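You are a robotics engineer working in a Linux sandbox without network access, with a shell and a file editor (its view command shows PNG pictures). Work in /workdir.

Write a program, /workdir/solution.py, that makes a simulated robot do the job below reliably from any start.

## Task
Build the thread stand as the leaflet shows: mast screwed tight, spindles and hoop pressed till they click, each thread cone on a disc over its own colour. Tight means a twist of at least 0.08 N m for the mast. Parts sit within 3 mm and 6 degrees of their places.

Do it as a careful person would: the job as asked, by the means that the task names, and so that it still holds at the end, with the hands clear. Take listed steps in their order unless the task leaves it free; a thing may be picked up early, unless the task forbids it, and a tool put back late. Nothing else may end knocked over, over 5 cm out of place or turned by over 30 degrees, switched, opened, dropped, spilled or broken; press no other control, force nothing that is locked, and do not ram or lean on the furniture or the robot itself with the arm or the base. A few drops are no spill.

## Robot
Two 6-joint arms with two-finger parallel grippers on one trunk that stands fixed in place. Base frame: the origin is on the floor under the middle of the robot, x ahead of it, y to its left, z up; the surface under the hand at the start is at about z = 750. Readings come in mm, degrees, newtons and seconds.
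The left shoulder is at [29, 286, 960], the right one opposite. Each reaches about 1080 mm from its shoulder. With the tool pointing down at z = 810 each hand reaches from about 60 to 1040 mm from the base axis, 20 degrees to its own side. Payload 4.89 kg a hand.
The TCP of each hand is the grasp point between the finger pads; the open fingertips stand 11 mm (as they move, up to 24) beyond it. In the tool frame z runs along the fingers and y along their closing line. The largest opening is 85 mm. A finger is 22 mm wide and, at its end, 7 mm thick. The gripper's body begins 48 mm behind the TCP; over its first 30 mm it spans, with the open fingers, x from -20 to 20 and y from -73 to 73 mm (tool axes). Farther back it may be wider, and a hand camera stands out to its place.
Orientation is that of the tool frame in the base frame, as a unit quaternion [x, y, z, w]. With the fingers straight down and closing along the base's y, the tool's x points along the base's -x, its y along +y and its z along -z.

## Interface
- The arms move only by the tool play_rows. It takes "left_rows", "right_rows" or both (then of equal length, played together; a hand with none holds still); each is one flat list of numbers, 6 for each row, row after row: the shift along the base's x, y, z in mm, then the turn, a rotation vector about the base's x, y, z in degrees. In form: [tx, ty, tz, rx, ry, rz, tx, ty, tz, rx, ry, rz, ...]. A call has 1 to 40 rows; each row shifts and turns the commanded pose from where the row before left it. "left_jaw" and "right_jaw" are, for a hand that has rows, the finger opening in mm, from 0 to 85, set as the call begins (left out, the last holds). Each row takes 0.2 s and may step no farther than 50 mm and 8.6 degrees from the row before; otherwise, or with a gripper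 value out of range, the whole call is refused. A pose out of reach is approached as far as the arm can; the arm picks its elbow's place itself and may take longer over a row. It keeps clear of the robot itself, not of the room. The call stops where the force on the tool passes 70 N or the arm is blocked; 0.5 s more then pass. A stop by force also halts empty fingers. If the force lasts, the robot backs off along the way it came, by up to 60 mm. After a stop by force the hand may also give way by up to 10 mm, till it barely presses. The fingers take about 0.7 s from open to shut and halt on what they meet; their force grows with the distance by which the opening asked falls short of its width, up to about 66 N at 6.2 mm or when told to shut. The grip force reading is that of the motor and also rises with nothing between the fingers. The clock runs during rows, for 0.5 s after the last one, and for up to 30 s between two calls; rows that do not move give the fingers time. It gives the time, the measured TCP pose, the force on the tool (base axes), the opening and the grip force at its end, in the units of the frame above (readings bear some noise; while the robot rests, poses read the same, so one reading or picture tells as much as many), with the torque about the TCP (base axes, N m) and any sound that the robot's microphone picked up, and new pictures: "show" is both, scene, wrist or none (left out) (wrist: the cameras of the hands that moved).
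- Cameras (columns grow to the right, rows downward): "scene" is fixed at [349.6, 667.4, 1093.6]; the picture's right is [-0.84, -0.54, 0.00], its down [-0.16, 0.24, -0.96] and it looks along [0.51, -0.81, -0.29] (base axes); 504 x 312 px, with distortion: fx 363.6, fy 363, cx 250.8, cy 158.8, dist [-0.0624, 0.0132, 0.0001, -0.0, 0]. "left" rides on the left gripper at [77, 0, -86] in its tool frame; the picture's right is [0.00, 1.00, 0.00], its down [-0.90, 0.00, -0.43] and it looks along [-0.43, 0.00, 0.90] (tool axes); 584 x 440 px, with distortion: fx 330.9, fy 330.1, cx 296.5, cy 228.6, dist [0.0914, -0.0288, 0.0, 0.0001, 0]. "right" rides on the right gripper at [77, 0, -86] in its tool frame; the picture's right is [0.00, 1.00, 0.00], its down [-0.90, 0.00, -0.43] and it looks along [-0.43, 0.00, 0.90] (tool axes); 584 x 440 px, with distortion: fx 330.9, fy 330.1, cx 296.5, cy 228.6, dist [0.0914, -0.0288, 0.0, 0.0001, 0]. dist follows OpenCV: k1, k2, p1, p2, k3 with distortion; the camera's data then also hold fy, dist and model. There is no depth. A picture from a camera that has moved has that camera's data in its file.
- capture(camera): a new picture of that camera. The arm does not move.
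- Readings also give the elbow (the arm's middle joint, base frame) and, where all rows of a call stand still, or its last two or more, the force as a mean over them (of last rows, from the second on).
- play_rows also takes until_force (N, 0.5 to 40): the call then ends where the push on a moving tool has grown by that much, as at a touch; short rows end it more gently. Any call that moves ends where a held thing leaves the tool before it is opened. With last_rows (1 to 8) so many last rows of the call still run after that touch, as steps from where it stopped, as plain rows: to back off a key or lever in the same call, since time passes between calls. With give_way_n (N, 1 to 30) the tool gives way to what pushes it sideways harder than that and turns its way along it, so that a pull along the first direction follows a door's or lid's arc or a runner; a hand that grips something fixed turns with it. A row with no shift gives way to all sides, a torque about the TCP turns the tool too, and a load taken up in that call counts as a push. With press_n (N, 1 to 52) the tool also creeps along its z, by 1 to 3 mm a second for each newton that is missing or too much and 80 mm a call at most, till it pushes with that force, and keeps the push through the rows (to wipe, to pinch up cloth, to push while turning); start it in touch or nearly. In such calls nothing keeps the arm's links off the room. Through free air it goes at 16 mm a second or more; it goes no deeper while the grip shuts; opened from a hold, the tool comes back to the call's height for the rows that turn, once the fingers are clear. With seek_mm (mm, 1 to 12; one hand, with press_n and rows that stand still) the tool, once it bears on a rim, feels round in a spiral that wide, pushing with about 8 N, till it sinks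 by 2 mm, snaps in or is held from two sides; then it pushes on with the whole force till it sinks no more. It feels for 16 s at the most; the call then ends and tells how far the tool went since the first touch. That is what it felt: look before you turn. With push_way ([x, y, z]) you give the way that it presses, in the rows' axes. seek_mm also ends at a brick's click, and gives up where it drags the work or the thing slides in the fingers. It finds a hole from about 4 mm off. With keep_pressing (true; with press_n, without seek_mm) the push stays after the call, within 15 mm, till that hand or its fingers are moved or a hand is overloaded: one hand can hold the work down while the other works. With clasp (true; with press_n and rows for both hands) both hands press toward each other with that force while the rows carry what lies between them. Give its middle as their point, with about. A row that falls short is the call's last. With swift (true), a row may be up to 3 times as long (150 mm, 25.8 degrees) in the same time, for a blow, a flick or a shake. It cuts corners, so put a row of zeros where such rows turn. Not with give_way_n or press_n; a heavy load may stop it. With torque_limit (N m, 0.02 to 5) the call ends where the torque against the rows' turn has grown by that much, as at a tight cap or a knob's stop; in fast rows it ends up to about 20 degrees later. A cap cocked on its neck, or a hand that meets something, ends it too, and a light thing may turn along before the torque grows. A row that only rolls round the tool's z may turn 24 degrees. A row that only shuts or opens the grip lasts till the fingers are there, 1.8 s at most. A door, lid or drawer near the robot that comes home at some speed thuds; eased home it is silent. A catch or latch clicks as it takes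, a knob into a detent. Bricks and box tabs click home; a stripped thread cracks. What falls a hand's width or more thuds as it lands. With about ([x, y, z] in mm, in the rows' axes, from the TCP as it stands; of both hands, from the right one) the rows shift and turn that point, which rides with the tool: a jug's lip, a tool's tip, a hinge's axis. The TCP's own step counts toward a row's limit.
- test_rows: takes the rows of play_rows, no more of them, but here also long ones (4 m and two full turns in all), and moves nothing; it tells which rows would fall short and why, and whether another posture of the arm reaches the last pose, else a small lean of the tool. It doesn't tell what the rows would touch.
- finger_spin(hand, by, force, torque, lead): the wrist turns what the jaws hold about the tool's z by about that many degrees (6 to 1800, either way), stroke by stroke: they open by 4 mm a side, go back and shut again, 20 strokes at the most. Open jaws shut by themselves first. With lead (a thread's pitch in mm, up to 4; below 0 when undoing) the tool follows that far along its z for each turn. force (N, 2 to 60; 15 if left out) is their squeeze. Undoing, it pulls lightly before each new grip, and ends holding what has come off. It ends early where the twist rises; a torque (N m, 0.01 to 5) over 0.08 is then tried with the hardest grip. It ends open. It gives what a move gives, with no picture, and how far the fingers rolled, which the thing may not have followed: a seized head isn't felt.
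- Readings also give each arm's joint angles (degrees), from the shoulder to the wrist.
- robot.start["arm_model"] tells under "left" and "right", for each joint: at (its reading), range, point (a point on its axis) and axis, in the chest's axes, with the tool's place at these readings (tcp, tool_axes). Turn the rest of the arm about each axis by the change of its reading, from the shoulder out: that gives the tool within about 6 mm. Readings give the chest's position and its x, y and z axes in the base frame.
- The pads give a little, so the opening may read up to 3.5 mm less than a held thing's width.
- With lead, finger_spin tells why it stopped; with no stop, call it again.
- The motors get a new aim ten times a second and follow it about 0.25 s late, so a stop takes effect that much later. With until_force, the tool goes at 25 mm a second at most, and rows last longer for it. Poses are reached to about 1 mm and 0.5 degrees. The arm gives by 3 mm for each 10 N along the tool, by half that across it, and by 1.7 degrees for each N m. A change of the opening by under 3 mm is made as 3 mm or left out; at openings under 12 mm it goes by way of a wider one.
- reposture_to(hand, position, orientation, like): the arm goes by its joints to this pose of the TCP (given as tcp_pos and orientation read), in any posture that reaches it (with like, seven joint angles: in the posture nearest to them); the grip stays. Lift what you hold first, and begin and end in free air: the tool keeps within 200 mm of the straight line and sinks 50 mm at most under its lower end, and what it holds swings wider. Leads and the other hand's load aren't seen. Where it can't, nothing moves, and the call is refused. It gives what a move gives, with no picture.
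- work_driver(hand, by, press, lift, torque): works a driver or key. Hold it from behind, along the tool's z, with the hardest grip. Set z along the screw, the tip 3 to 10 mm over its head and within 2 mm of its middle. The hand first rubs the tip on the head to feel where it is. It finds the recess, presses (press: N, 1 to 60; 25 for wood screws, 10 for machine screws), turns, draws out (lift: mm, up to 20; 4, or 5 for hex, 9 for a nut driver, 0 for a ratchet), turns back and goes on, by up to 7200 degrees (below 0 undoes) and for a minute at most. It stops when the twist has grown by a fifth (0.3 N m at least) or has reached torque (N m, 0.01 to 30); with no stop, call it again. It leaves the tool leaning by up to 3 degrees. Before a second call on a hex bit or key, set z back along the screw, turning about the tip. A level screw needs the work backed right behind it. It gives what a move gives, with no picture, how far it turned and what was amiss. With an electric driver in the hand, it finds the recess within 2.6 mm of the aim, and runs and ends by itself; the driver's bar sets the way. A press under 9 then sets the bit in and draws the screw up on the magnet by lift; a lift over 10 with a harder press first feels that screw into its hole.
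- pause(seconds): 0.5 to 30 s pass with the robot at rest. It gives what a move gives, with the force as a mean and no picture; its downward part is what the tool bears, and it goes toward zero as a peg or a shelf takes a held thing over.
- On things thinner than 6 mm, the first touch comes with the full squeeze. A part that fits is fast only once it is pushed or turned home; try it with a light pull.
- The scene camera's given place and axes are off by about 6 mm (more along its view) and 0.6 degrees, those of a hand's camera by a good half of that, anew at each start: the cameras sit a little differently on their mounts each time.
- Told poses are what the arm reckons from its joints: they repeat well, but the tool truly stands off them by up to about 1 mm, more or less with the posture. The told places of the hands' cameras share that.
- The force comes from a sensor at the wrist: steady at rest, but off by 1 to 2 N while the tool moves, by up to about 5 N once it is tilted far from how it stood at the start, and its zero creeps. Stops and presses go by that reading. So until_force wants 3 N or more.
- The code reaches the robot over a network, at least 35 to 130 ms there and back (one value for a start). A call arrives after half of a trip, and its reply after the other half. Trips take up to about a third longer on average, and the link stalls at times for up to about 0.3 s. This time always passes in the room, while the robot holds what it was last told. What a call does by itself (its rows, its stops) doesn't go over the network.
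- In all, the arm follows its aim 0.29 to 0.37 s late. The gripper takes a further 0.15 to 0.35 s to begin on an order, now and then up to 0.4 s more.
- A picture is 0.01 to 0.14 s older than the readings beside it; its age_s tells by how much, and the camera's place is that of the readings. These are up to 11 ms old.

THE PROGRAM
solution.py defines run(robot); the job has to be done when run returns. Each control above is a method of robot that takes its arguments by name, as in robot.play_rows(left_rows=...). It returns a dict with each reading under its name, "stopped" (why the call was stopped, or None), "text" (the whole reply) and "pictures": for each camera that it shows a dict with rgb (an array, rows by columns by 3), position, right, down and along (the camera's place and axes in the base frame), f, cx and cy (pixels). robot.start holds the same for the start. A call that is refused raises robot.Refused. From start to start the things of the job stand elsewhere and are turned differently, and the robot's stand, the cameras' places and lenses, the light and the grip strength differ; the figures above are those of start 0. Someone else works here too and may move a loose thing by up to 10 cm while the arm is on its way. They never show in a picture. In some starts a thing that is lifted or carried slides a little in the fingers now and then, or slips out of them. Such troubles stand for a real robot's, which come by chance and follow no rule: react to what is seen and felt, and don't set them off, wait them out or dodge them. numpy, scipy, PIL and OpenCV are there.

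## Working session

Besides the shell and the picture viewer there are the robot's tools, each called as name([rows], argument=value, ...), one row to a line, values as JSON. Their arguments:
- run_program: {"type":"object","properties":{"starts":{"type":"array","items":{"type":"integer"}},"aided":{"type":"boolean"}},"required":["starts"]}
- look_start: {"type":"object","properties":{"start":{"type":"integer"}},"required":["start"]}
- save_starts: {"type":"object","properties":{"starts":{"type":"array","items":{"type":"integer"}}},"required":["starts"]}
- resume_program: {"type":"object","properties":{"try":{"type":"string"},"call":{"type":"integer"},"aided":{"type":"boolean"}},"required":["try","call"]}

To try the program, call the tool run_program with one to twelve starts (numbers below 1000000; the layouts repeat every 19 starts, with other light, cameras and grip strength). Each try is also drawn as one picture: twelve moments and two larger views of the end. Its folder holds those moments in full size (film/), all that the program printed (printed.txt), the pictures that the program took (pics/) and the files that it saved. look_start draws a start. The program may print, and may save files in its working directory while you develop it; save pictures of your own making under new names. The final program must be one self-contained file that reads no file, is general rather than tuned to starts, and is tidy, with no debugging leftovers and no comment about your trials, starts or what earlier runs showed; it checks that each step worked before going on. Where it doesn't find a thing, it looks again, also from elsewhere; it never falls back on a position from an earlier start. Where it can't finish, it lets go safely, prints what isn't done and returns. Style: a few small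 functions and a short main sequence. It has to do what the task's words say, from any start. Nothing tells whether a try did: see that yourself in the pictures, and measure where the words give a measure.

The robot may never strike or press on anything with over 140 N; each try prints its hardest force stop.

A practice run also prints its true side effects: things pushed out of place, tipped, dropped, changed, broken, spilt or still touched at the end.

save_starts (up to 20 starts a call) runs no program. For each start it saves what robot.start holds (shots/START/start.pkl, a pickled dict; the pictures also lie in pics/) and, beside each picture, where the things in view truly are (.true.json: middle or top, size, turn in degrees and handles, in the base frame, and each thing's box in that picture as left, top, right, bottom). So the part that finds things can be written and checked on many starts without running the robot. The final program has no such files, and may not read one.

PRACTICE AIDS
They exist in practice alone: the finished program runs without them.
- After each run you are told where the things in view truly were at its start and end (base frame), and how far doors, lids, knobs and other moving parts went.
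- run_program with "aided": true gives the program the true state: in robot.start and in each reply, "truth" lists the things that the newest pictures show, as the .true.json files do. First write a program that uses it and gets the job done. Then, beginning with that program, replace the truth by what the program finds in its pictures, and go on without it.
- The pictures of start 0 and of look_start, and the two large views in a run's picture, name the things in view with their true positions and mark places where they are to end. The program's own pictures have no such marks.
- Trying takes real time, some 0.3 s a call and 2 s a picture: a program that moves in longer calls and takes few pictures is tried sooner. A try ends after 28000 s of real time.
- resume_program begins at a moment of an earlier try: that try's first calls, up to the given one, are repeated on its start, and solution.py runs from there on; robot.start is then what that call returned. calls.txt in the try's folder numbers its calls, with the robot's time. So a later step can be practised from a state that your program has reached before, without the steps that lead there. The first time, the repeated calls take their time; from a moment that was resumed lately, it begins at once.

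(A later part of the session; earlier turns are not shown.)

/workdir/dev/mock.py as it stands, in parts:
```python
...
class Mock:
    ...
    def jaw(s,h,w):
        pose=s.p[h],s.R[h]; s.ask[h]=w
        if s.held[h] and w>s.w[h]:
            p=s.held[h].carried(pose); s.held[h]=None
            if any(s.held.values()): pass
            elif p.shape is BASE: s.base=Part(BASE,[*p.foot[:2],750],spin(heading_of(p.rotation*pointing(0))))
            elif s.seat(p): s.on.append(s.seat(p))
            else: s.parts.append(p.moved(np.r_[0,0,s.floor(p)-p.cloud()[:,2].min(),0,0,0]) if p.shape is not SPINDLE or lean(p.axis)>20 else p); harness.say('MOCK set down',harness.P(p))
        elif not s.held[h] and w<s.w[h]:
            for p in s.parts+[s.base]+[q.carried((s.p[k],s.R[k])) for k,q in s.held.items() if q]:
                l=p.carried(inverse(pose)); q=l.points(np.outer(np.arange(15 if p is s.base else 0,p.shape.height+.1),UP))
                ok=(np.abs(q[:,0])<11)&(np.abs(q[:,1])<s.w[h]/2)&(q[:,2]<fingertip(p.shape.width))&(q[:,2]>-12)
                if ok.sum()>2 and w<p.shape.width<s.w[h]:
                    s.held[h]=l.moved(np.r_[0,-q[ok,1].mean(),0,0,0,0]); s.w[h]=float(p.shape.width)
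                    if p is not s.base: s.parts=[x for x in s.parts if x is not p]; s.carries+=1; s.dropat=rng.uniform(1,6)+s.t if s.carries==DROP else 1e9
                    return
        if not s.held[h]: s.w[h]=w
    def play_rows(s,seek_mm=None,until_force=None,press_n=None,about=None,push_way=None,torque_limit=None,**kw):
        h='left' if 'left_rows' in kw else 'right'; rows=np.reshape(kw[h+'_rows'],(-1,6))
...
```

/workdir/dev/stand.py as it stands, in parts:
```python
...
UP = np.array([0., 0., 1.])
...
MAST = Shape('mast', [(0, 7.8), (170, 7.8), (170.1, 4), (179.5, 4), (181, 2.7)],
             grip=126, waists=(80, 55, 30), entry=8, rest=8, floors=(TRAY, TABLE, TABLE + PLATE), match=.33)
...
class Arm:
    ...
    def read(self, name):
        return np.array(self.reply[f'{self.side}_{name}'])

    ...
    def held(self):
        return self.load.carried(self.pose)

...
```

```bash
cd /workdir; grep -v picture tmp/m3_3_1/log.txt | grep -v "MOCK room" | sed -n '48,118p' | cut -c1-150
```

```text
     hoop[ 643.1 -223.3  758.0] l0 h17 m0.92 (3.7s)
  #36 t76 r play rows=19 jaw=40.0 [813.9 -95.0 861.0] h60 l0 F [0 0 0] Mz 0 w 40.0 0 
check_base True base[814.1 -94.8 750.0] l0 h28 m0.96 
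  #38 t80 r play until_force=5 rows=18 [813.9 -95.0 791.0] h60 l0 F [0 0 0] Mz 0 w 40.0 0 
  #39 t82 r play rows=6 jaw=16.0 [813.9 -95.0 791.0] h60 l0 F [0 0 0] Mz 0 w 24.0 50.0 
  #40 t85 r play rows=14 [672.1 -95.0 791.0] h60 l0 F [0 0 0] Mz 0 w 24.0 50.0 
  #41 t87 r play rows=6 jaw=40.0 [672.1 -95.0 791.0] h60 l0 F [0 0 0] Mz 0 w 40.0 0 
  #42 t89 r play rows=6 [672.1 -95.0 861.0] h60 l0 F [0 0 0] Mz 0 w 40.0 0 
  #43 t93 r play rows=18 jaw=85.0 [ 546.0  -95.0 1055.8] h-0 l2 F [0 0 0] Mz 0 w 85.0 0 
check_base True base[672.1 -95.0 750.0] l0 h28 m0.94 
  #45 t96 r play rows=15 [ 500.0 -420.1 1080.0] h-0 l0 F [0 0 0] Mz 0 w 85.0 0 
  #46 t101 l play rows=20 jaw=85.0 [ 545.9  -95.0 1055.8] h0 l2 F [0 0 0] Mz 0 w 85.0 0 
check_base True base[672.1 -95.1 750.0] l0 h28 m0.94 
  #48 t106 l play rows=22 jaw=85.0 [ 672.1  -95.1 1010.0] h-120 l0 F [0 0 0] Mz 0 w 85.0 0 
  #50 t110 l play rows=17 jaw=85.0 [ 672.1  -95.0 1010.0] h0 l0 F [0 0 0] Mz 0 w 85.0 0 
  #52 t114 l play rows=17 jaw=85.0 [ 672.1  -95.1 1010.0] h120 l0 F [0 0 0] Mz 0 w 85.0 0 
  #54 t116 l play rows=9 jaw=85.0 [672.0 -95.0 900.0] h120 l0 F [0 0 0] Mz 0 w 85.0 0 
  #56 t120 l play rows=17 jaw=85.0 [672.1 -95.1 900.0] h-0 l0 F [0 0 0] Mz 0 w 85.0 0 
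  #58 t124 l play rows=17 jaw=85.0 [672.1 -95.0 900.0] h-120 l0 F [0 0 0] Mz 0 w 85.0 0 
calibrate base[672.2 -95.0 750.0] l0 h28 [-0.94, 2.02, -3.83, -0.01, 0.02, -0.05] m0.96 m0.95 m0.95 m0.96 m0.96 m0.96 
  #60 t129 l play rows=26 [ 500.0  419.9 1080.0] h0 l0 F [0 0 0] Mz 0 w 85.0 0 
  #61 t133 r play rows=15 jaw=85.0 [ 546.1  -95.0 1055.8] h0 l2 F [0 0 0] Mz 0 w 85.0 0 
check_base True base[672.1 -95.0 750.0] l0 h28 m0.94 
  #63 t138 r play rows=22 jaw=85.0 [ 672.1  -95.0 1010.0] h-120 l0 F [0 0 0] Mz 0 w 85.0 0 
  #65 t142 r play rows=17 jaw=85.0 [ 672.1  -95.0 1010.0] h0 l0 F [0 0 0] Mz 0 w 85.0 0 
  #67 t146 r play rows=17 jaw=85.0 [ 672.0  -95.0 1010.0] h120 l0 F [0 0 0] Mz 0 w 85.0 0 
  #69 t148 r play rows=9 jaw=85.0 [672.1 -95.0 900.0] h120 l0 F [0 0 0] Mz 0 w 85.0 0 
  #71 t152 r play rows=17 jaw=85.0 [672.1 -95.0 900.0] h-0 l0 F [0 0 0] Mz 0 w 85.0 0 
  #73 t156 r play rows=17 jaw=85.0 [672.1 -94.9 900.0] h-120 l0 F [0 0 0] Mz 0 w 85.0 0 
calibrate base[672.2 -95.0 750.0] l0 h28 [-0.97, 2.02, -3.82, -0.01, 0.0, -0.01] m0.96 m0.95 m0.95 m0.96 m0.95 m0.96 
plan mast[ 884.7 -300.0  758.0] l0 h0 -> right held [  0.0   0.0 138.4] t0 
  #75 t160 r play rows=21 jaw=31.6 [ 884.7 -300.1  966.4] h-5 l0 F [0 0 0] Mz 0 w 31.600000381469727 0 
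recheck mast[ 884.9 -300.0  758.0] l0 h0 d[0.2 0.1] m0.81 
  #77 t165 r play until_force=5 rows=20 [ 885.0 -300.0  896.5] h-5 l0 F [0 0 0] Mz 0 w 31.600000381469727 0 
recheck mast[ 884.8 -300.0  758.0] l0 h0 d[-0.1  0.0] m0.78 
  #79 t166 r play rows=6 jaw=0.0 [ 885.0 -300.0  896.5] h-5 l0 F [0 0 0] Mz 0 w 15.600000381469727 50.0 
  #80 t168 r play rows=5 [ 885.0 -300.0  940.5] h-5 l0 F [0 0 0] Mz 0 w 15.600000381469727 50.0 
fit_load n1 gain 0.00 d[0.0 0.0 0.0] sw0.0 [0.98, 0.55, 0.78] mast[ 884.8 -300.0  802.0] l0 h0 (0.8s)
  #82 t172 r play rows=18 [672.3 -94.9 944.5] h3 l0 F [0 0 0] Mz 0 w 15.600000381469727 50.0 
fit_load n1 gain 0.00 d[-1.1 -0.0 -0.5] sw-0.5 [0.72, 0.55, 0.44] mast[673.2 -94.8 806.5] l0 h8 (0.7s)
check_base True base[672.1 -95.0 750.0] l0 h28 m0.89 
hover rest [672.3 -94.9 924.5] (1.0s)
  #84 t174 r play rows=6 [672.4 -95.0 930.5] h3 l0 F [0 0 0] Mz 0 w 15.600000381469727 50.0 
  #85 t175 r play until_force=5 rows=7 [672.3 -94.9 924.5] h3 l0 F [0 0 0] Mz 0 w 15.600000381469727 50.0 ['stopped: touch']
  #86 t179 r play rows=18 [672.1 -95.1 923.0] h-117 l0 F [0 0 0] Mz 0 w 15.600000381469727 50.0 
  #87 t180 r play until_force=9 rows=7 [672.1 -95.1 923.0] h-117 l0 F [0 0 0] Mz 0 w 15.600000381469727 50.0 ['stopped: touch']
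thread_bites True 
lower True 
  #88 t181 r play rows=6 jaw=31.6 [672.1 -95.1 923.0] h-117 l0 F [0 0 0] Mz 0 w 31.600000381469727 0 
  #89 t183 r play rows=6 [672.1 -95.1 993.0] h-117 l0 F [0 0 0] Mz 0 w 31.600000381469727 0 
  #90 t188 r play rows=20 jaw=31.6 [ 672.1  -95.0 1016.0] h-0 l0 F [0 0 0] Mz 0 w 31.600000381469727 0 
  #91 t192 r play until_force=5 rows=18 [672.1 -94.9 946.0] h-0 l0 F [0 0 0] Mz 0 w 31.600000381469727 0 
  #92 t193 r play rows=6 jaw=7.6 [672.1 -94.9 946.0] h-0 l0 F [0 0 0] Mz 0 w 7.600000381469727 0 
PRINT Trouble: the mast is not on its seat.
  #93 t195 r play rows=6 jaw=23.6 [672.1 -94.9 946.0] h-0 l0 F [0 0 0] Mz 0 w 23.600000381469727 0 
  #94 t197 r play rows=6 [ 672.1  -94.9 1016.0] h-0 l0 F [0 0 0] Mz 0 w 23.600000381469727 0 
  #95 t199 r play rows=10 jaw=85.0 [ 546.0  -95.0 1055.8] h-0 l2 F [0 0 0] Mz 0 w 85.0 0 
check_base True base[672.0 -95.0 750.0] l0 h28 m0.91 
  #97 t202 r play rows=12 jaw=85.0 [ 615.7   -8.4 1020.9] h-45 l9 F [0 0 0] Mz 0 w 85.0 0 
  #99 t205 r play rows=14 jaw=85.0 [ 646.4  -94.9 1065.5] h-0 l7 F [0 0 0] Mz 0 w 85.0 0 
  #101 t209 r play rows=14 jaw=85.0 [ 615.7 -181.4 1020.8] h45 l9 F [0 0 0] Mz 0 w 85.0 0 
find_parts mast 1/1
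     mast[672.2 -95.0 758.0] l0 h0 m0.35[0.48, 0.06, 0.43] (2.1s)
plan mast[672.2 -95.0 758.0] l0 h0 -> right held [  0.0  -0.0 138.4] t0 
  #103 t212 r play rows=14 jaw=31.6 [672.2 -94.9 966.4] h-2 l0 F [0 0 0] Mz 0 w 31.600000381469727 0 
recheck mast[671.8 -95.0 758.0] l0 h0 d[-0.4  0.0] m0.26 
  #105 t217 r play until_force=5 rows=20 [671.8 -95.0 896.5] h-2 l0 F [0 0 0] Mz 0 w 31.600000381469727 0 
recheck mast[671.6 -94.9 758.0] l0 h0 d[-0.2  0.0] m0.43 
  #107 t218 r play rows=6 jaw=0.0 [671.8 -95.0 896.5] h-2 l0 F [0 0 0] Mz 0 w 0.0 0 
PRINT Trouble: the fingers did not get hold of the mast.
  #108 t220 r play rows=6 jaw=16.0 [671.8 -95.0 896.5] h-2 l0 F [0 0 0] Mz 0 w 16.0 0 
```

```bash
cd /workdir; python3 - <<'E'
s=open('dev/mock.py').read()
s=s.replace("        if not s.held[h]: s.w[h]=w\n","        if not s.held[h]: s.w[h]=max(w,16.) if any(p.shape is MAST for p in s.on) and np.linalg.norm(s.p[h]-s.base.foot-190*UP)<10 else w\n")
s=s.replace("and np.linalg.norm(s.p[h]-s.base.foot-190*UP)<10","and np.linalg.norm(s.p[h]-s.base.foot-190*UP)<10 and w>0")
open('dev/mock.py','w').write(s)
E
(timeout 570 dev/py dev/mock.py 3 3 1 2>&1 | tail -8) & (timeout 570 dev/py dev/mock.py 11 1 2 2>&1 | tail -8); wait
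```

```text
t233 Trouble: the spindle slipped out of the fingers.
t766 The stand is built.
layout 3 3 1 parts 20 mounted 20 OK sim 773 tight 24
t164 Trouble: the mast slipped out of the fingers.
t770 The stand is built.
layout 11 1 2 parts 20 mounted 20 OK sim 778 tight 15
```

```bash
cd /workdir; echo '{"shapes":["mast","spindle"],"drop":{"spindle":[2,5],"mast":[1,1]},"seed":1}' > dev/conf.json; cat solution.py; cat dev/keep dev/v
```

```text
import sys; sys.path.insert(0,'/workdir/dev')
from harness import run
#!/bin/sh
# keep RUNPREFIX: copies the pictures of these runs to /workdir/keep
for d in /workdir/runs/$1*; do n=$(basename $d); mkdir -p /workdir/keep/$n; cp -r $d/pics /workdir/keep/$n/; done; du -sh /workdir/keep
#!/usr/bin/env python3
# v RUN|path pattern [nth] [before] [after] [width]: log context
import sys,re,glob,os
f=sys.argv[1]; f=f if os.path.exists(f) else sorted(glob.glob('/workdir/runs/'+f+'/log.txt'))[-1]
L=open(f).read().split('\n'); a=[int(x) for x in sys.argv[3:]]+[0,7,0,170][len(sys.argv)-3:]
k=[i for i,l in enumerate(L) if re.search(sys.argv[2],l)][a[0]]
for l in L[max(k-a[1],0):k+1+a[2]]:
    l=re.sub(r' +',' ',l).replace(' play ',' ').replace('the force on the tool changed by as much as was asked','touch').replace('until_force','uf').replace(' (left hand)','').replace(' (right hand)','')
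    l=re.sub(r'; the commanded pose is now the measured one','',l); l=re.sub(r' Mz \S+','',l).replace('[ ','[').replace('stopped in row','row')
    if l.endswith('picture'): print(l.split()[0],end=' '); continue
    print(l[:a[3]])
```

run_program(starts=[106,107,110,112,113,96,97,99], aided=true)

```text
start 106: the program ran to its end; ended at 698 s after 233 calls; force stops 0; side effects: none; picture: runs/022_start106/film.png
truly, at the start (base frame, mm): thread stand base middle [770.0, 20.0, 768.0], turned -88.0 degrees; cone disc middle [600.0, 332.0, 763.0], turned -90.0 degrees; purple thread cone middle [827.0, 265.0, 792.0], turned -90.0 degrees; cone disc middle [600.0, 264.0, 763.0], turned -90.0 degrees; yellow thread cone middle [755.0, 332.0, 792.0], turned -90.0 degrees; cone disc middle [600.0, 196.0, 763.0], turned -90.0 degrees; green thread cone middle [825.0, 187.0, 792.0], turned 7.0 degrees; cone disc middle [669.0, 350.0, 763.0], turned 96.0 degrees; cream thread cone middle [755.0, 196.0, 792.0], turned -90.0 degrees; cone disc middle [672.0, 264.0, 763.0], turned -90.0 degrees; red thread cone middle [827.0, 333.0, 792.0], turned -90.0 degrees; cone disc middle [698.0, 201.0, 763.0], turned 169.0 degrees; blue thread cone middle [738.0, 266.0, 792.0], turned 136.0 degrees; spindle middle [731.0, -147.0, 813.0], turned -91.0 degrees; spindle middle [730.0, -197.0, 813.0], turned -91.0 degrees; spindle middle [729.0, -247.0, 813.0], turned -91.0 degrees
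truly, at the end (base frame, mm): thread stand base middle [732.0, 19.0, 768.0], turned -86.0 degrees; cone disc middle [600.0, 332.0, 763.0], turned -90.0 degrees; purple thread cone middle [827.0, 265.0, 792.0], turned -90.0 degrees; cone disc middle [600.0, 264.0, 763.0], turned -90.0 degrees; yellow thread cone middle [755.0, 332.0, 792.0], turned -90.0 degrees; cone disc middle [600.0, 196.0, 763.0], turned -90.0 degrees; green thread cone middle [825.0, 187.0, 792.0], turned 7.0 degrees; cone disc middle [669.0, 350.0, 763.0], turned 96.0 degrees; cream thread cone middle [755.0, 196.0, 792.0], turned -90.0 degrees; cone disc middle [672.0, 264.0, 763.0], turned -90.0 degrees; red thread cone middle [827.0, 333.0, 792.0], turned -90.0 degrees; cone disc middle [698.0, 201.0, 763.0], turned 169.0 degrees; blue thread cone middle [738.0, 266.0, 792.0], turned 136.0 degrees; spindle middle [728.0, 82.0, 817.0], turned -141.0 degrees; spindle middle [785.0, 54.0, 817.0], turned -152.0 degrees; spindle middle [788.0, -10.0, 817.0], turned -94.0 degrees
t213 Trouble: the right hand did not get to its place: the held thing left the tool.
t431 Trouble: the spindle slipped out of the fingers.
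t481 Trouble: the spindle slipped out of the fingers.
t689 The stand is built.

start 107: the program ran to its end; ended at 1596 s after 604 calls; force stops 0; side effects: none; picture: runs/022_start107/film.png
truly, at the start (base frame, mm): thread stand base middle [631.0, 12.0, 768.0], turned -81.0 degrees; cone disc middle [555.0, 362.0, 763.0], turned -7.0 degrees; purple thread cone middle [774.0, 263.0, 792.0], turned -91.0 degrees; cone disc middle [547.0, 269.0, 763.0], turned -91.0 degrees; yellow thread cone middle [704.0, 333.0, 792.0], turned -91.0 degrees; cone disc middle [545.0, 201.0, 763.0], turned -91.0 degrees; green thread cone middle [802.0, 190.0, 792.0], turned 9.0 degrees; cone disc middle [621.0, 335.0, 763.0], turned -91.0 degrees; cream thread cone middle [700.0, 197.0, 792.0], turned -91.0 degrees; cone disc middle [619.0, 267.0, 763.0], turned -91.0 degrees; red thread cone middle [776.0, 331.0, 792.0], turned -91.0 degrees; cone disc middle [617.0, 199.0, 763.0], turned -91.0 degrees; blue thread cone middle [702.0, 265.0, 792.0], turned -91.0 degrees; spindle middle [665.0, -150.0, 813.0], turned -90.0 degrees; spindle middle [665.0, -200.0, 813.0], turned -90.0 degrees; spindle middle [665.0, -250.0, 813.0], turned -90.0 degrees
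truly, at the end (base frame, mm): thread stand base middle [631.0, 12.0, 768.0], turned -81.0 degrees; cone disc middle [555.0, 362.0, 763.0], turned -7.0 degrees; purple thread cone middle [774.0, 263.0, 792.0], turned -91.0 degrees; cone disc middle [547.0, 269.0, 763.0], turned -91.0 degrees; yellow thread cone middle [704.0, 333.0, 792.0], turned -91.0 degrees; cone disc middle [545.0, 201.0, 763.0], turned -91.0 degrees; green thread cone middle [802.0, 190.0, 792.0], turned 9.0 degrees; cone disc middle [621.0, 335.0, 763.0], turned -91.0 degrees; cream thread cone middle [700.0, 197.0, 792.0], turned -91.0 degrees; cone disc middle [619.0, 267.0, 763.0], turned -91.0 degrees; red thread cone middle [776.0, 331.0, 792.0], turned -91.0 degrees; cone disc middle [617.0, 199.0, 763.0], turned -91.0 degrees; blue thread cone middle [702.0, 265.0, 792.0], turned -91.0 degrees; spindle middle [620.0, 75.0, 817.0], turned -124.0 degrees; spindle middle [691.0, -11.0, 817.0], turned -104.0 degrees; spindle middle [682.0, 52.0, 817.0], turned -91.0 degrees
t185 Trouble: the right hand did not get to its place: the held thing left the tool.
t348 Trouble: the mast does not go on.
t665 Trouble: the spindle slipped out of the fingers.
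t685 Trouble: the spindle is not on its seat.
t757 Trouble: the fingers did not get hold of the spindle.
t894 Trouble: the spindle is not where it was.
t1211 Trouble: the hand met something on its way to the spindle.
t1402 Trouble: the spindle slipped out of the fingers.
t1587 The stand is built.

start 110: the program ran to its end; ended at 1499 s after 604 calls; force stops 0; side effects: none; picture: runs/022_start110/film.png
truly, at the start (base frame, mm): thread stand base middle [773.0, 76.0, 768.0], turned 1.0 degrees; cone disc middle [711.0, 364.0, 763.0], turned 103.0 degrees; purple thread cone middle [927.0, 301.0, 792.0], turned -91.0 degrees; cone disc middle [700.0, 306.0, 763.0], turned -91.0 degrees; yellow thread cone middle [857.0, 370.0, 792.0], turned -91.0 degrees; cone disc middle [699.0, 238.0, 763.0], turned -91.0 degrees; green thread cone middle [926.0, 233.0, 792.0], turned -91.0 degrees; cone disc middle [774.0, 372.0, 763.0], turned -91.0 degrees; cream thread cone middle [854.0, 234.0, 792.0], turned -91.0 degrees; cone disc middle [772.0, 304.0, 763.0], turned -91.0 degrees; red thread cone middle [929.0, 369.0, 792.0], turned -91.0 degrees; cone disc middle [771.0, 236.0, 763.0], turned -91.0 degrees; blue thread cone middle [855.0, 302.0, 792.0], turned -91.0 degrees; spindle middle [815.0, -100.0, 813.0], turned -90.0 degrees; spindle middle [815.0, -150.0, 813.0], turned -90.0 degrees; spindle middle [815.0, -200.0, 813.0], turned -90.0 degrees
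truly, at the end (base frame, mm): thread stand base middle [693.0, 73.0, 768.0], turned 3.0 degrees; cone disc middle [711.0, 364.0, 763.0], turned 103.0 degrees; purple thread cone middle [927.0, 301.0, 792.0], turned -91.0 degrees; cone disc middle [700.0, 306.0, 763.0], turned -91.0 degrees; yellow thread cone middle [857.0, 370.0, 792.0], turned -91.0 degrees; cone disc middle [699.0, 238.0, 763.0], turned -91.0 degrees; green thread cone middle [926.0, 233.0, 792.0], turned -91.0 degrees; cone disc middle [774.0, 372.0, 763.0], turned -91.0 degrees; cream thread cone middle [854.0, 234.0, 792.0], turned -91.0 degrees; cone disc middle [772.0, 304.0, 763.0], turned -91.0 degrees; red thread cone middle [929.0, 369.0, 792.0], turned -91.0 degrees; cone disc middle [771.0, 236.0, 763.0], turned -91.0 degrees; blue thread cone middle [855.0, 302.0, 792.0], turned -91.0 degrees; spindle middle [655.0, 73.0, 771.0], turned 169.0 degrees; spindle middle [750.0, 157.0, 768.0], turned 30.0 degrees; spindle middle [722.0, 131.0, 817.0], turned 122.0 degrees
t207 Trouble: the right hand did not get to its place: the held thing left the tool.
t666 Trouble: the spindle slipped out of the fingers.
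t686 Trouble: the spindle is not on its seat.
t795 Trouble: the spindle slipped out of the fingers.
t967 Trouble: the spindle is not where it was.
t1024 Trouble: the spindle has slid in the fingers.
t1216 Trouble: the spindle does not go on.
t1264 Trouble: there is no spindle to be had.
t1309 Trouble: there is no spindle to be had.
t1353 Trouble: there is no spindle to be had.
t1397 Trouble: there is no spindle to be had.
t1441 Trouble: there is no spindle to be had.
t1485 Trouble: there is no spindle to be had.
t1485 Not mounted: spindle.

start 112: the program ran to its end; ended at 861 s after 303 calls; force stops 0; side effects: none; picture: runs/022_start112/film.png
truly, at the start (base frame, mm): thread stand base middle [772.0, -83.0, 768.0], turned -89.0 degrees; cone disc middle [602.0, 224.0, 763.0], turned -91.0 degrees; purple thread cone middle [827.0, 150.0, 792.0], turned -91.0 degrees; cone disc middle [601.0, 156.0, 763.0], turned -91.0 degrees; yellow thread cone middle [757.0, 220.0, 792.0], turned -91.0 degrees; cone disc middle [599.0, 88.0, 763.0], turned -91.0 degrees; green thread cone middle [826.0, 83.0, 792.0], turned -91.0 degrees; cone disc middle [683.0, 215.0, 763.0], turned 3.0 degrees; cream thread cone middle [754.0, 84.0, 792.0], turned -91.0 degrees; cone disc middle [672.0, 154.0, 763.0], turned -91.0 degrees; red thread cone middle [858.0, 217.0, 792.0], turned 52.0 degrees; cone disc middle [664.0, 78.0, 763.0], turned 44.0 degrees; blue thread cone middle [755.0, 152.0, 792.0], turned -91.0 degrees; spindle middle [712.0, -243.0, 813.0], turned -88.0 degrees; spindle middle [714.0, -293.0, 813.0], turned -88.0 degrees; spindle middle [717.0, -343.0, 813.0], turned -88.0 degrees
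truly, at the end (base frame, mm): thread stand base middle [686.0, -82.0, 768.0], turned -94.0 degrees; cone disc middle [602.0, 224.0, 763.0], turned -91.0 degrees; purple thread cone middle [827.0, 150.0, 792.0], turned -91.0 degrees; cone disc middle [601.0, 156.0, 763.0], turned -91.0 degrees; yellow thread cone middle [757.0, 220.0, 792.0], turned -91.0 degrees; cone disc middle [599.0, 88.0, 763.0], turned -91.0 degrees; green thread cone middle [826.0, 83.0, 792.0], turned -91.0 degrees; cone disc middle [683.0, 215.0, 763.0], turned 3.0 degrees; cream thread cone middle [754.0, 84.0, 792.0], turned -91.0 degrees; cone disc middle [672.0, 154.0, 763.0], turned -91.0 degrees; red thread cone middle [858.0, 217.0, 792.0], turned 52.0 degrees; cone disc middle [664.0, 78.0, 763.0], turned 44.0 degrees; blue thread cone middle [755.0, 152.0, 792.0], turned -91.0 degrees; spindle middle [740.0, -118.0, 817.0], turned -31.0 degrees; spindle middle [744.0, -54.0, 817.0], turned -78.0 degrees; spindle middle [691.0, -18.0, 817.0], turned -41.0 degrees
t212 Trouble: the mast slipped out of the fingers.
t229 Trouble: the mast is not on its seat.
t298 Trouble: the mast had to be laid aside.
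t636 Trouble: the spindle slipped out of the fingers.
t738 Trouble: the right hand did not get to its place: the held thing left the tool.
t852 The stand is built.

start 113: the program ran to its end; ended at 9443 s after 3544 calls; force stops 0; side effects: spindle0 on the floor; picture: runs/022_start113/film.png
truly, at the start (base frame, mm): thread stand base middle [818.0, 71.0, 768.0], turned -92.0 degrees; cone disc middle [628.0, 404.0, 762.0], turned 127.0 degrees; purple thread cone middle [877.0, 300.0, 792.0], turned -90.0 degrees; cone disc middle [650.0, 300.0, 763.0], turned -90.0 degrees; yellow thread cone middle [805.0, 368.0, 792.0], turned -90.0 degrees; cone disc middle [650.0, 232.0, 763.0], turned -90.0 degrees; green thread cone middle [908.0, 213.0, 792.0], turned 0.0 degrees; cone disc middle [711.0, 394.0, 763.0], turned 65.0 degrees; cream thread cone middle [805.0, 232.0, 792.0], turned -90.0 degrees; cone disc middle [722.0, 300.0, 763.0], turned -90.0 degrees; red thread cone middle [894.0, 389.0, 792.0], turned -138.0 degrees; cone disc middle [722.0, 232.0, 763.0], turned -90.0 degrees; blue thread cone middle [783.0, 300.0, 792.0], turned -24.0 degrees; spindle middle [793.0, -102.0, 813.0], turned -91.0 degrees; spindle middle [792.0, -152.0, 813.0], turned -91.0 degrees; spindle middle [791.0, -202.0, 813.0], turned -91.0 degrees
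truly, at the end (base frame, mm): thread stand base middle [696.0, 67.0, 768.0], turned -87.0 degrees; cone disc middle [628.0, 404.0, 762.0], turned 127.0 degrees; purple thread cone middle [877.0, 300.0, 792.0], turned -90.0 degrees; cone disc middle [650.0, 300.0, 763.0], turned -90.0 degrees; yellow thread cone middle [805.0, 368.0, 792.0], turned -90.0 degrees; cone disc middle [650.0, 232.0, 763.0], turned -90.0 degrees; green thread cone middle [908.0, 213.0, 792.0], turned 0.0 degrees; cone disc middle [711.0, 394.0, 763.0], turned 65.0 degrees; cream thread cone middle [805.0, 232.0, 792.0], turned -90.0 degrees; cone disc middle [722.0, 300.0, 763.0], turned -90.0 degrees; red thread cone middle [894.0, 389.0, 792.0], turned -138.0 degrees; cone disc middle [722.0, 232.0, 763.0], turned -90.0 degrees; blue thread cone middle [783.0, 300.0, 792.0], turned -24.0 degrees; spindle middle [693.0, 131.0, 817.0], turned -88.0 degrees; spindle middle [750.0, 101.0, 817.0], turned 172.0 degrees; spindle middle [642.0, 32.0, 817.0], turned -98.0 degrees
t214 Trouble: the mast slipped out of the fingers.
t580 Trouble: the spindle slipped out of the fingers.
t630 Trouble: the spindle slipped out of the fingers.
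t651 Trouble: the spindle is not on its seat.
t1605 Trouble: the spindle slipped out of the fingers.
t2737 Trouble: there is no spindle to be had.
t3686 Trouble: there is no spindle to be had.
t4689 Trouble: there is no spindle to be had.
t5618 Trouble: there is no spindle to be had.
t6599 Trouble: there is no spindle to be had.
t7534 Trouble: there is no spindle to be had.
t8511 Trouble: there is no spindle to be had.
t9430 Trouble: there is no spindle to be had.
t9430 Not mounted: spindle.

start 96: the program ran to its end; ended at 1427 s after 524 calls; force stops 0; side effects: none; picture: runs/022_start96/film.png
truly, at the start (base frame, mm): thread stand base middle [718.0, 33.0, 768.0], turned -91.0 degrees; cone disc middle [547.0, 325.0, 763.0], turned -90.0 degrees; purple thread cone middle [756.0, 258.0, 792.0], turned 3.0 degrees; cone disc middle [546.0, 257.0, 763.0], turned -90.0 degrees; yellow thread cone middle [689.0, 343.0, 792.0], turned -72.0 degrees; cone disc middle [546.0, 189.0, 763.0], turned -90.0 degrees; green thread cone middle [773.0, 188.0, 792.0], turned -90.0 degrees; cone disc middle [619.0, 325.0, 763.0], turned -90.0 degrees; cream thread cone middle [701.0, 189.0, 792.0], turned -90.0 degrees; cone disc middle [618.0, 257.0, 763.0], turned -90.0 degrees; red thread cone middle [774.0, 324.0, 792.0], turned -90.0 degrees; cone disc middle [618.0, 189.0, 763.0], turned -90.0 degrees; blue thread cone middle [682.0, 277.0, 792.0], turned -113.0 degrees; spindle middle [661.0, -150.0, 813.0], turned -90.0 degrees; spindle middle [661.0, -200.0, 813.0], turned -90.0 degrees; spindle middle [661.0, -250.0, 813.0], turned -90.0 degrees
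truly, at the end (base frame, mm): thread stand base middle [718.0, 33.0, 768.0], turned -91.0 degrees; cone disc middle [547.0, 325.0, 763.0], turned -90.0 degrees; purple thread cone middle [756.0, 258.0, 792.0], turned 3.0 degrees; cone disc middle [546.0, 257.0, 763.0], turned -90.0 degrees; yellow thread cone middle [689.0, 343.0, 792.0], turned -72.0 degrees; cone disc middle [546.0, 189.0, 763.0], turned -90.0 degrees; green thread cone middle [773.0, 188.0, 792.0], turned -90.0 degrees; cone disc middle [619.0, 325.0, 763.0], turned -90.0 degrees; cream thread cone middle [701.0, 189.0, 792.0], turned -90.0 degrees; cone disc middle [618.0, 257.0, 763.0], turned -90.0 degrees; red thread cone middle [774.0, 324.0, 792.0], turned -90.0 degrees; cone disc middle [618.0, 189.0, 763.0], turned -90.0 degrees; blue thread cone middle [682.0, 277.0, 792.0], turned -113.0 degrees; spindle middle [663.0, 66.0, 817.0], turned 122.0 degrees; spindle middle [719.0, 97.0, 817.0], turned -99.0 degrees; spindle middle [774.0, 64.0, 817.0], turned -56.0 degrees
t190 Trouble: the right hand did not get to its place: the held thing left the tool.
t313 Trouble: the mast does not go on.
t383 Trouble: the hand met something on its way to the mast.
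t424 Trouble: the mast is not where it was.
t734 Trouble: the spindle is not where it was.
t787 Trouble: the spindle slipped out of the fingers.
t808 Trouble: the spindle is not on its seat.
t1187 Trouble: the spindle slipped out of the fingers.
t1418 The stand is built.

start 97: the program ran to its end; ended at 6087 s after 2304 calls; force stops 0; side effects: none; picture: runs/022_start97/film.png
truly, at the start (base frame, mm): thread stand base middle [719.0, -100.0, 768.0], turned 3.0 degrees; cone disc middle [550.0, 218.0, 763.0], turned -90.0 degrees; purple thread cone middle [777.0, 150.0, 792.0], turned -90.0 degrees; cone disc middle [550.0, 150.0, 763.0], turned -90.0 degrees; yellow thread cone middle [705.0, 218.0, 792.0], turned -90.0 degrees; cone disc middle [555.0, 68.0, 763.0], turned 12.0 degrees; green thread cone middle [825.0, 3.0, 768.0], turned 9.0 degrees; cone disc middle [622.0, 218.0, 763.0], turned -90.0 degrees; cream thread cone middle [705.0, 82.0, 792.0], turned -90.0 degrees; cone disc middle [622.0, 150.0, 763.0], turned -90.0 degrees; red thread cone middle [777.0, 218.0, 792.0], turned -90.0 degrees; cone disc middle [622.0, 82.0, 763.0], turned -90.0 degrees; blue thread cone middle [699.0, 141.0, 792.0], turned 92.0 degrees; spindle middle [665.0, -250.0, 813.0], turned -90.0 degrees; spindle middle [665.0, -300.0, 813.0], turned -90.0 degrees; spindle middle [665.0, -350.0, 813.0], turned -90.0 degrees
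truly, at the end (base frame, mm): thread stand base middle [672.0, -98.0, 768.0], turned -1.0 degrees; cone disc middle [550.0, 218.0, 763.0], turned -90.0 degrees; purple thread cone middle [777.0, 150.0, 792.0], turned -90.0 degrees; cone disc middle [550.0, 150.0, 763.0], turned -90.0 degrees; yellow thread cone middle [705.0, 218.0, 792.0], turned -90.0 degrees; cone disc middle [555.0, 68.0, 763.0], turned 12.0 degrees; green thread cone middle [825.0, 3.0, 768.0], turned 11.0 degrees; cone disc middle [622.0, 218.0, 763.0], turned -90.0 degrees; cream thread cone middle [705.0, 82.0, 792.0], turned -90.0 degrees; cone disc middle [622.0, 150.0, 763.0], turned -90.0 degrees; red thread cone middle [777.0, 218.0, 792.0], turned -90.0 degrees; cone disc middle [622.0, 82.0, 763.0], turned -90.0 degrees; blue thread cone middle [699.0, 141.0, 792.0], turned 92.0 degrees; spindle middle [705.0, -43.0, 817.0], turned 149.0 degrees; spindle middle [736.0, -98.0, 817.0], turned 7.0 degrees; spindle middle [765.0, 21.0, 757.0], turned 65.0 degrees
t218 Trouble: the right hand did not get to its place: the held thing left the tool.
t471 Trouble: the spindle slipped out of the fingers.
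t1091 Trouble: the fingers did not get hold of the spindle.
t1347 Trouble: the fingers did not get hold of the spindle.
t2536 Trouble: the spindle slipped out of the fingers.
t3044 Trouble: the fingers did not get hold of the spindle.
t3324 Trouble: the fingers did not get hold of the spindle.
t4589 Trouble: there is no spindle to be had.
t5061 Trouble: the spindle is not where it was.
t5330 Trouble: the spindle is not where it was.
t5362 Trouble: the fingers did not get hold of the spindle.
t5636 Trouble: the fingers did not get hold of the spindle.
t5779 Trouble: the spindle is not where it was.
t5809 Trouble: the spindle is not where it was.
t6078 Trouble: the spindle is not where it was.
t6078 Not mounted: spindle.

start 99: the program ran to its end; ended at 3413 s after 1327 calls; force stops 0; side effects: none; picture: runs/022_start99/film.png
truly, at the start (base frame, mm): thread stand base middle [753.0, 63.0, 768.0], turned 170.0 degrees; cone disc middle [605.0, 411.0, 760.0], turned -95.0 degrees; purple thread cone middle [827.0, 300.0, 792.0], turned -90.0 degrees; cone disc middle [600.0, 300.0, 763.0], turned -90.0 degrees; yellow thread cone middle [760.0, 381.0, 792.0], turned -160.0 degrees; cone disc middle [600.0, 232.0, 763.0], turned -90.0 degrees; green thread cone middle [827.0, 232.0, 792.0], turned -90.0 degrees; cone disc middle [672.0, 368.0, 763.0], turned -90.0 degrees; cream thread cone middle [755.0, 232.0, 792.0], turned -90.0 degrees; cone disc middle [672.0, 300.0, 763.0], turned -90.0 degrees; red thread cone middle [827.0, 368.0, 792.0], turned -90.0 degrees; cone disc middle [668.0, 219.0, 763.0], turned 13.0 degrees; blue thread cone middle [766.0, 297.0, 792.0], turned 24.0 degrees; spindle middle [715.0, -100.0, 813.0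], turned -90.0 degrees; spindle middle [715.0, -150.0, 813.0], turned -90.0 degrees; spindle middle [715.0, -200.0, 813.0], turned -90.0 degrees
truly, at the end (base frame, mm): thread stand base middle [766.0, -45.0, 780.0], turned 170.0 degrees; cone disc middle [605.0, 411.0, 760.0], turned -95.0 degrees; purple thread cone middle [827.0, 300.0, 792.0], turned -90.0 degrees; cone disc middle [600.0, 300.0, 763.0], turned -90.0 degrees; yellow thread cone middle [760.0, 381.0, 792.0], turned -160.0 degrees; cone disc middle [600.0, 232.0, 763.0], turned -90.0 degrees; green thread cone middle [827.0, 232.0, 792.0], turned -90.0 degrees; cone disc middle [672.0, 368.0, 763.0], turned -90.0 degrees; cream thread cone middle [755.0, 232.0, 792.0], turned -90.0 degrees; cone disc middle [672.0, 300.0, 763.0], turned -90.0 degrees; red thread cone middle [827.0, 368.0, 792.0], turned -90.0 degrees; cone disc middle [668.0, 219.0, 763.0], turned 13.0 degrees; blue thread cone middle [766.0, 297.0, 792.0], turned 24.0 degrees; spindle middle [729.0, -140.0, 813.0], turned -100.0 degrees; spindle middle [723.0, -191.0, 813.0], turned -96.0 degrees; spindle middle [718.0, -241.0, 813.0], turned -96.0 degrees
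t207 Trouble: the right hand did not get to its place: the held thing left the tool.
t287 Trouble: the base has moved.
t324 Trouble: the mast does not go on.
t538 Trouble: the mast does not go on.
t651 Trouble: the mast slipped out of the fingers.
t1206 Trouble: there is no mast to be had.
t1746 Trouble: there is no mast to be had.
t2287 Trouble: there is no mast to be had.
t2843 Trouble: there is no mast to be had.
t3404 Trouble: there is no mast to be had.
t3404 Not mounted: mast, spindle, spindle, spindle, spindle, spindle, spindle.
```

```bash
cd /workdir; dev/keep 022; df -h /workdir | tail -1; for s in 107 96 99; do echo == $s; grep -E "INJECT|PRINT|settle_rod|^plan|lying_rods|fit_load n3|^     mast" runs/022_start$s/log.txt | cut -c1-170 | head -22; done
```

```text
1.6G	/workdir/keep
/dev/vda        252G  6.3G   75G   8% /
== 107
     mast[ 785.1 -201.1  758.0] l0 h0 m0.40[0.01, 0.15, 0.19] (2.2s)
plan mast[ 785.1 -201.1  758.0] l0 h0 -> right held [  0.0   0.0 138.4] t0 
INJECT mast 9 13
PRINT Trouble: the right hand did not get to its place: the held thing left the tool.
fit_load n3 gain 0.00 d[ 0.6  0.5 -1.5] sw0.3 [0.22, 0.05, 0.59] mast[ 783.8 -197.5  869.3] l1 h0 (2.3s)
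fit_load n3 gain 0.10 d[-5.2  0.0  7.4] sw-2.3 [0.11, 0.3, 0.33] mast[ 789.6 -198.3  862.3] l2 h0 (2.3s)
fit_load n3 gain 0.00 d[-0.6  0.5 -0.0] sw-0.2 [0.1, 0.32, 0.3] mast[ 790.0 -199.4  862.4] l2 h-0 (1.9s)
PRINT Trouble: the mast does not go on.
lying_rods mast[ 733.1 -197.7  775.8] l90 h0 (3.3s)
settle_rod mast[ 729.2 -194.4  771.3] l94 h-1 m0.59[0.47, 0.08, 0.45] axis[0.49, 0.87, -0.08] (5.4s)
plan mast[ 729.2 -194.4  771.3] l94 h-1 -> right held [77.3  0.0 34.7] t75 side 
fit_load n3 gain 0.09 d[ 4.5 -0.5 -0.1] sw2.0 [0.83, 0.5, 0.53] mast[ 569.9  -59.1 1060.6] l40 h20 (2.3s)
plan spindle[ 664.2 -250.3  762.0] l0 h0 err[-3.8  7.7  0.0] -> right held [-0.0 -0.0 88.5] t0 
INJECT spindle 12 21
PRINT Trouble: the spindle slipped out of the fingers.
PRINT Trouble: the spindle is not on its seat.
plan spindle[ 664.4 -200.2  762.0] l0 h0 err[-6.6  7.8  0.0] -> right held [ 0.0  0.0 88.5] t0 
plan spindle[ 668.8 -208.1  762.0] l0 h0 err[ -4.2 -50.1   0.0] -> right held [ 0.0  0.0 88.5] t0 
PRINT Trouble: the fingers did not get hold of the spindle.
lying_rods spindle[ 506.4 -296.6  754.4] l85 h0 err[-115.8 -135.9  -54.1] | spindle[ 862.5 -151.1  774.5] l85 h0 err[166.2 -89.6 -38.1] | spindle[ 869.1 -197.1  763.3] l9
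settle_rod spindle[ 867.4 -132.8  788.0] l96 h0 err[177.8 -71.1 -34.2] m0.19[-0.14, -0.05, 0.13] axis[0.03, 0.99, -0.1] (4.9s)
settle_rod spindle[882.8 -11.4 757.5] l88 h-1 err[ 154.0 -130.4   -5.8] m0.21[-0.09, -0.29, -0.17] axis[-0.01, -1.0, 0.03] (4.1s)
== 96
     mast[ 781.5 -200.4  758.0] l0 h0 m0.50[0.14, 0.31, 0.61] (2.4s)
plan mast[ 781.5 -200.4  758.0] l0 h0 -> right held [  0.0  -0.0 138.4] t0 
INJECT mast 8 12
PRINT Trouble: the right hand did not get to its place: the held thing left the tool.
fit_load n3 gain 0.09 d[-3.4 -0.9 48.0] sw-1.0 [0.33, 0.39, 0.35] mast[ 784.7 -200.5  819.5] l1 h0 (2.4s)
fit_load n3 gain 0.25 d[-49.1  -0.5  -0.3] sw-15.5 [0.78, 0.26, 0.29] mast[ 834.2 -201.2  819.8] l16 h0 (0.9s)
fit_load n3 gain 0.00 d[0.8 0.0 0.2] sw0.2 [0.76, 0.26, 0.32] mast[ 833.3 -202.5  819.8] l16 h0 (0.6s)
PRINT Trouble: the mast does not go on.
lying_rods mast[ 654.4 -185.2  769.8] l90 h0 | mast[ 932.0 -143.5  763.8] l90 h0 (2.9s)
settle_rod mast[ 813.3 -185.9  766.7] l90 h-0 m0.72[0.65, 0.31, 0.6] axis[-1.0, -0.01, -0.0] (5.6s)
plan mast[ 813.3 -185.9  766.7] l90 h-0 -> right held [-53.1   0.0   6.0] t105 side 
PRINT Trouble: the hand met something on its way to the mast.
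     mast[ 988.4 -136.1  768.6] l3 h0 m0.37[0.08, 0.0, -0.1] (2.3s)
plan mast[ 988.4 -136.1  768.6] l3 h0 -> right held [ 53.2   0.0 126.6] t25 
PRINT Trouble: the mast is not where it was.
lying_rods mast[ 656.3 -185.1  769.8] l90 h0 | mast[ 931.8 -101.5  754.1] l80 h0 | mast[ 792.5 -360.0  755.6] l65 h0 | mast[1051.8  -26.6  787.8] l90 h0 (3.2s)
settle_rod mast[ 814.0 -186.5  766.6] l90 h-0 m0.73[0.65, 0.32, 0.61] axis[-1.0, -0.01, 0.0] (5.9s)
plan mast[ 814.0 -186.5  766.6] l90 h-0 -> right held [-55.0   0.0  21.9] t90 side 
fit_load n3 gain 0.00 d[0.0 0.5 1.0] sw0.0 [0.53, 0.35, 0.48] mast[ 658.1  -62.7 1065.2] l45 h-70 (2.3s)
plan spindle[ 661.1 -150.3  762.0] l0 h0 err[-8.9 13.7  0.0] -> right held [-0.0  0.0 88.5] t0 
PRINT Trouble: the spindle is not where it was.
plan spindle[ 663.0 -264.1  762.0] l0 h-0 err[ 0.0 -1.1  0.0] -> right held [-0.0  0.0 88.5] t0 
== 99
     mast[ 835.9 -150.8  758.0] l0 h0 m0.49[-0.03, 0.33, 0.56] (2.2s)
plan mast[ 835.9 -150.8  758.0] l0 h0 -> right held [  0.0   0.0 138.4] t0 
INJECT mast 5 13
PRINT Trouble: the right hand did not get to its place: the held thing left the tool.
fit_load n3 gain 0.00 d[ 1.1  0.0 -1.5] sw0.5 [0.14, 0.06, 0.55] mast[ 834.5 -150.1  869.3] l1 h0 (2.3s)
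fit_load n3 gain 0.14 d[ 0.5 -1.0 -4.0] sw0.2 [0.85, 0.42, 0.64] mast[ 834.4 -151.6  873.6] l1 h0 (2.3s)
PRINT Trouble: the base has moved.
fit_load n3 gain 0.00 d[ 0.6 -0.0  1.5] sw0.3 [0.93, 0.46, 0.62] mast[ 834.0 -151.2  872.0] l1 h-0 (2.3s)
PRINT Trouble: the mast does not go on.
     mast[ 833.3 -151.5  758.0] l0 h-0 m0.52[0.16, 0.4, 0.2] (2.3s)
plan mast[ 833.3 -151.5  758.0] l0 h-0 -> right held [  0.0   0.0 138.4] t0 
fit_load n3 gain 0.00 d[ 1.7 -1.0 -1.0] sw0.8 [0.79, 0.41, 0.64] mast[ 830.5 -151.4  869.2] l1 h0 (2.4s)
fit_load n3 gain 0.00 d[ 0.5 -0.0 -1.5] sw0.2 [0.71, 0.52, 0.61] mast[ 831.9 -151.9  870.9] l1 h0 (2.3s)
fit_load n3 gain 0.10 d[ 2.1 -0.0 -3.1] sw1.0 [0.72, 0.45, 0.62] mast[ 829.6 -152.3  873.7] l2 h-0 (2.4s)
PRINT Trouble: the mast does not go on.
     mast[ 825.5 -152.8  758.0] l0 h0 m0.53[0.43, 0.41, 0.07] (2.2s)
plan mast[ 825.5 -152.8  758.0] l0 h0 -> right held [  0.0   0.0 138.4] t0 
PRINT Trouble: the mast slipped out of the fingers.
lying_rods mast[ 988.9 -200.7  757.8] l90 h0 (3.1s)
settle_rod mast[786.6 -83.9 771.1] l94 h-0 m0.20[-0.12, 0.14, 0.14] axis[0.88, -0.47, -0.07] (4.5s)
lying_rods mast[1091.5  -75.2  782.6] l95 h0 | mast[925.9  76.7 785.5] l100 h0 (3.6s)
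settle_rod mast[1095.8  121.0  817.5] l109 h0 m0.10[0.0, 0.2, 0.13] axis[0.08, -0.94, -0.32] (6.4s)
```

```bash
cd /workdir; for s in 107 96 99; do echo "== $s"; dev/v 022_start$s INJECT 0 2 14 150; echo; done
```

```text
== 107
#72 fit_load n1 gain 0.02 d[5.1 1.0 1.4] sw2.3 [0.82, 0.25, 0.59] mast[779.0 -197.9 801.3] l2 h0 (0.7s)
INJECT mast 9 13
 #73 t181 r rows=9 [668.4 -39.7 944.3] h-3 l0 F [-0.7 -0.6 -0.5] w 16.0 57.1 
 #74 t182 r rows=3 jaw=25.6 [649.5 -13.4 945.0] h-3 l0 F [0.2 -0.5 0.5] w 25.6 0.0 
 #75 t185 r rows=5 jaw=5.6 [649.5 -13.5 945.0] h-3 l0 F [-0.1 -0.3 0.3] w 15.6 55.2 
PRINT Trouble: the right hand did not get to its place: the held thing left the tool.
 #76 t188 r rows=12 [784.0 -199.5 946.6] h-2 l0 F [-0.9 1.0 -0.5] w 16.0 55.4 
#77  #78 t190 r rows=6 [785.6 -199.3 977.4] h-2 l1 F [-0.7 -0.4 -0.7] w 16.0 55.6 
#79  #80 t192 r rows=6 [784.8 -199.0 1006.5] h-2 l0 F [-0.4 0.1 -0.8] w 16.0 55.4 
#81 fit_load n3 gain 0.00 d[0.6 0.5 -1.5] sw0.3 [0.22, 0.05, 0.59] mast[783.8 -197.5 869.3] l1 h0 (2.3s)
 #82 t198 r rows=14 [631.7 12.8 956.5] h-4 l1 F [0.2 -0.2 27.1] w 15.6 55.6 
#83 check_base True base[630.0 12.4 750.0] l0 h-21 err[-1.0 0.4 0.0] m0.70 

== 96
#72 fit_load n1 gain 0.07 d[5.6 -1.0 1.4] sw2.5 [0.94, 0.21, 0.64] mast[775.8 -200.4 801.3] l2 h-0 (0.8s)
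INJECT mast 8 12
 #73 t187 r rows=8 [735.6 -34.1 944.5] h-3 l0 F [-0.3 -0.1 -0.9] w 15.9 54.7 
 #74 t188 r rows=3 jaw=25.6 [727.1 -0.3 944.4] h-3 l0 F [-1.0 -0.4 0.2] w 25.5 0.0 
 #75 t190 r rows=5 jaw=5.6 [727.0 -0.9 945.0] h-3 l0 F [-0.3 -1.0 2.7] w 15.9 52.0 
PRINT Trouble: the right hand did not get to its place: the held thing left the tool.
 #76 t193 r rows=11 [781.5 -199.1 945.4] h-2 l1 F [-0.5 1.3 -1.3] w 15.9 51.7 
#77  #78 t195 r rows=6 [781.4 -199.5 976.8] h-1 l0 F [0.0 -0.2 -1.5] w 15.9 51.5 
#79  #80 t197 r rows=6 [782.1 -199.3 1005.7] h-1 l0 F [0.0 0.6 -1.0] w 15.9 51.6 
#81 fit_load n3 gain 0.09 d[-3.4 -0.9 48.0] sw-1.0 [0.33, 0.39, 0.35] mast[784.7 -200.5 819.5] l1 h0 (2.4s)
 #82 t203 r rows=12 [718.1 33.3 992.8] h-3 l1 F [0.0 0.2 0.1] w 15.9 51.5 
#83 check_base True base[717.6 32.3 750.0] l0 h29 err[-0.4 -0.7 0.0] m0.83 

== 99
#81 fit_load n1 gain 0.01 d[5.1 -0.5 1.4] sw2.3 [0.85, 0.17, 0.5] mast[830.8 -151.9 800.5] l2 h0 (0.8s)
INJECT mast 5 13
 #82 t203 r rows=5 [802.7 -98.1 944.7] h0 l0 F [-1.2 -0.5 -1.1] w 16.1 45.4 
 #83 t205 r rows=3 jaw=25.6 [784.9 -71.8 945.6] h0 l0 F [-0.6 -0.8 0.0] w 25.6 0.2 
 #84 t207 r rows=5 jaw=5.6 [784.9 -71.9 945.6] h0 l0 F [-0.5 -0.9 -0.1] w 16.1 43.5 
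PRINT Trouble: the right hand did not get to its place: the held thing left the tool.
 #85 t209 r rows=8 [836.0 -150.8 946.7] h-0 l1 F [-1.2 0.5 -1.3] w 16.1 43.7 
#86  #87 t211 r rows=6 [836.2 -152.3 977.7] h-0 l0 F [-0.6 0.1 -0.9] w 16.1 43.4 
#88  #89 t213 r rows=6 [836.4 -150.8 1007.0] h-0 l0 F [-0.5 -0.2 -1.1] w 16.1 43.5 
#90 fit_load n3 gain 0.00 d[1.1 0.0 -1.5] sw0.5 [0.14, 0.06, 0.55] mast[834.5 -150.1 869.3] l1 h0 (2.3s)
 #91 t219 r rows=14 [700.6 62.0 960.9] h1 l2 F [-0.5 1.0 30.3] w 15.6 43.6 
#92 check_base True base[700.0 60.4 750.0] l0 h-8 err[0.0 -1.6 0.0] m0.80 
```

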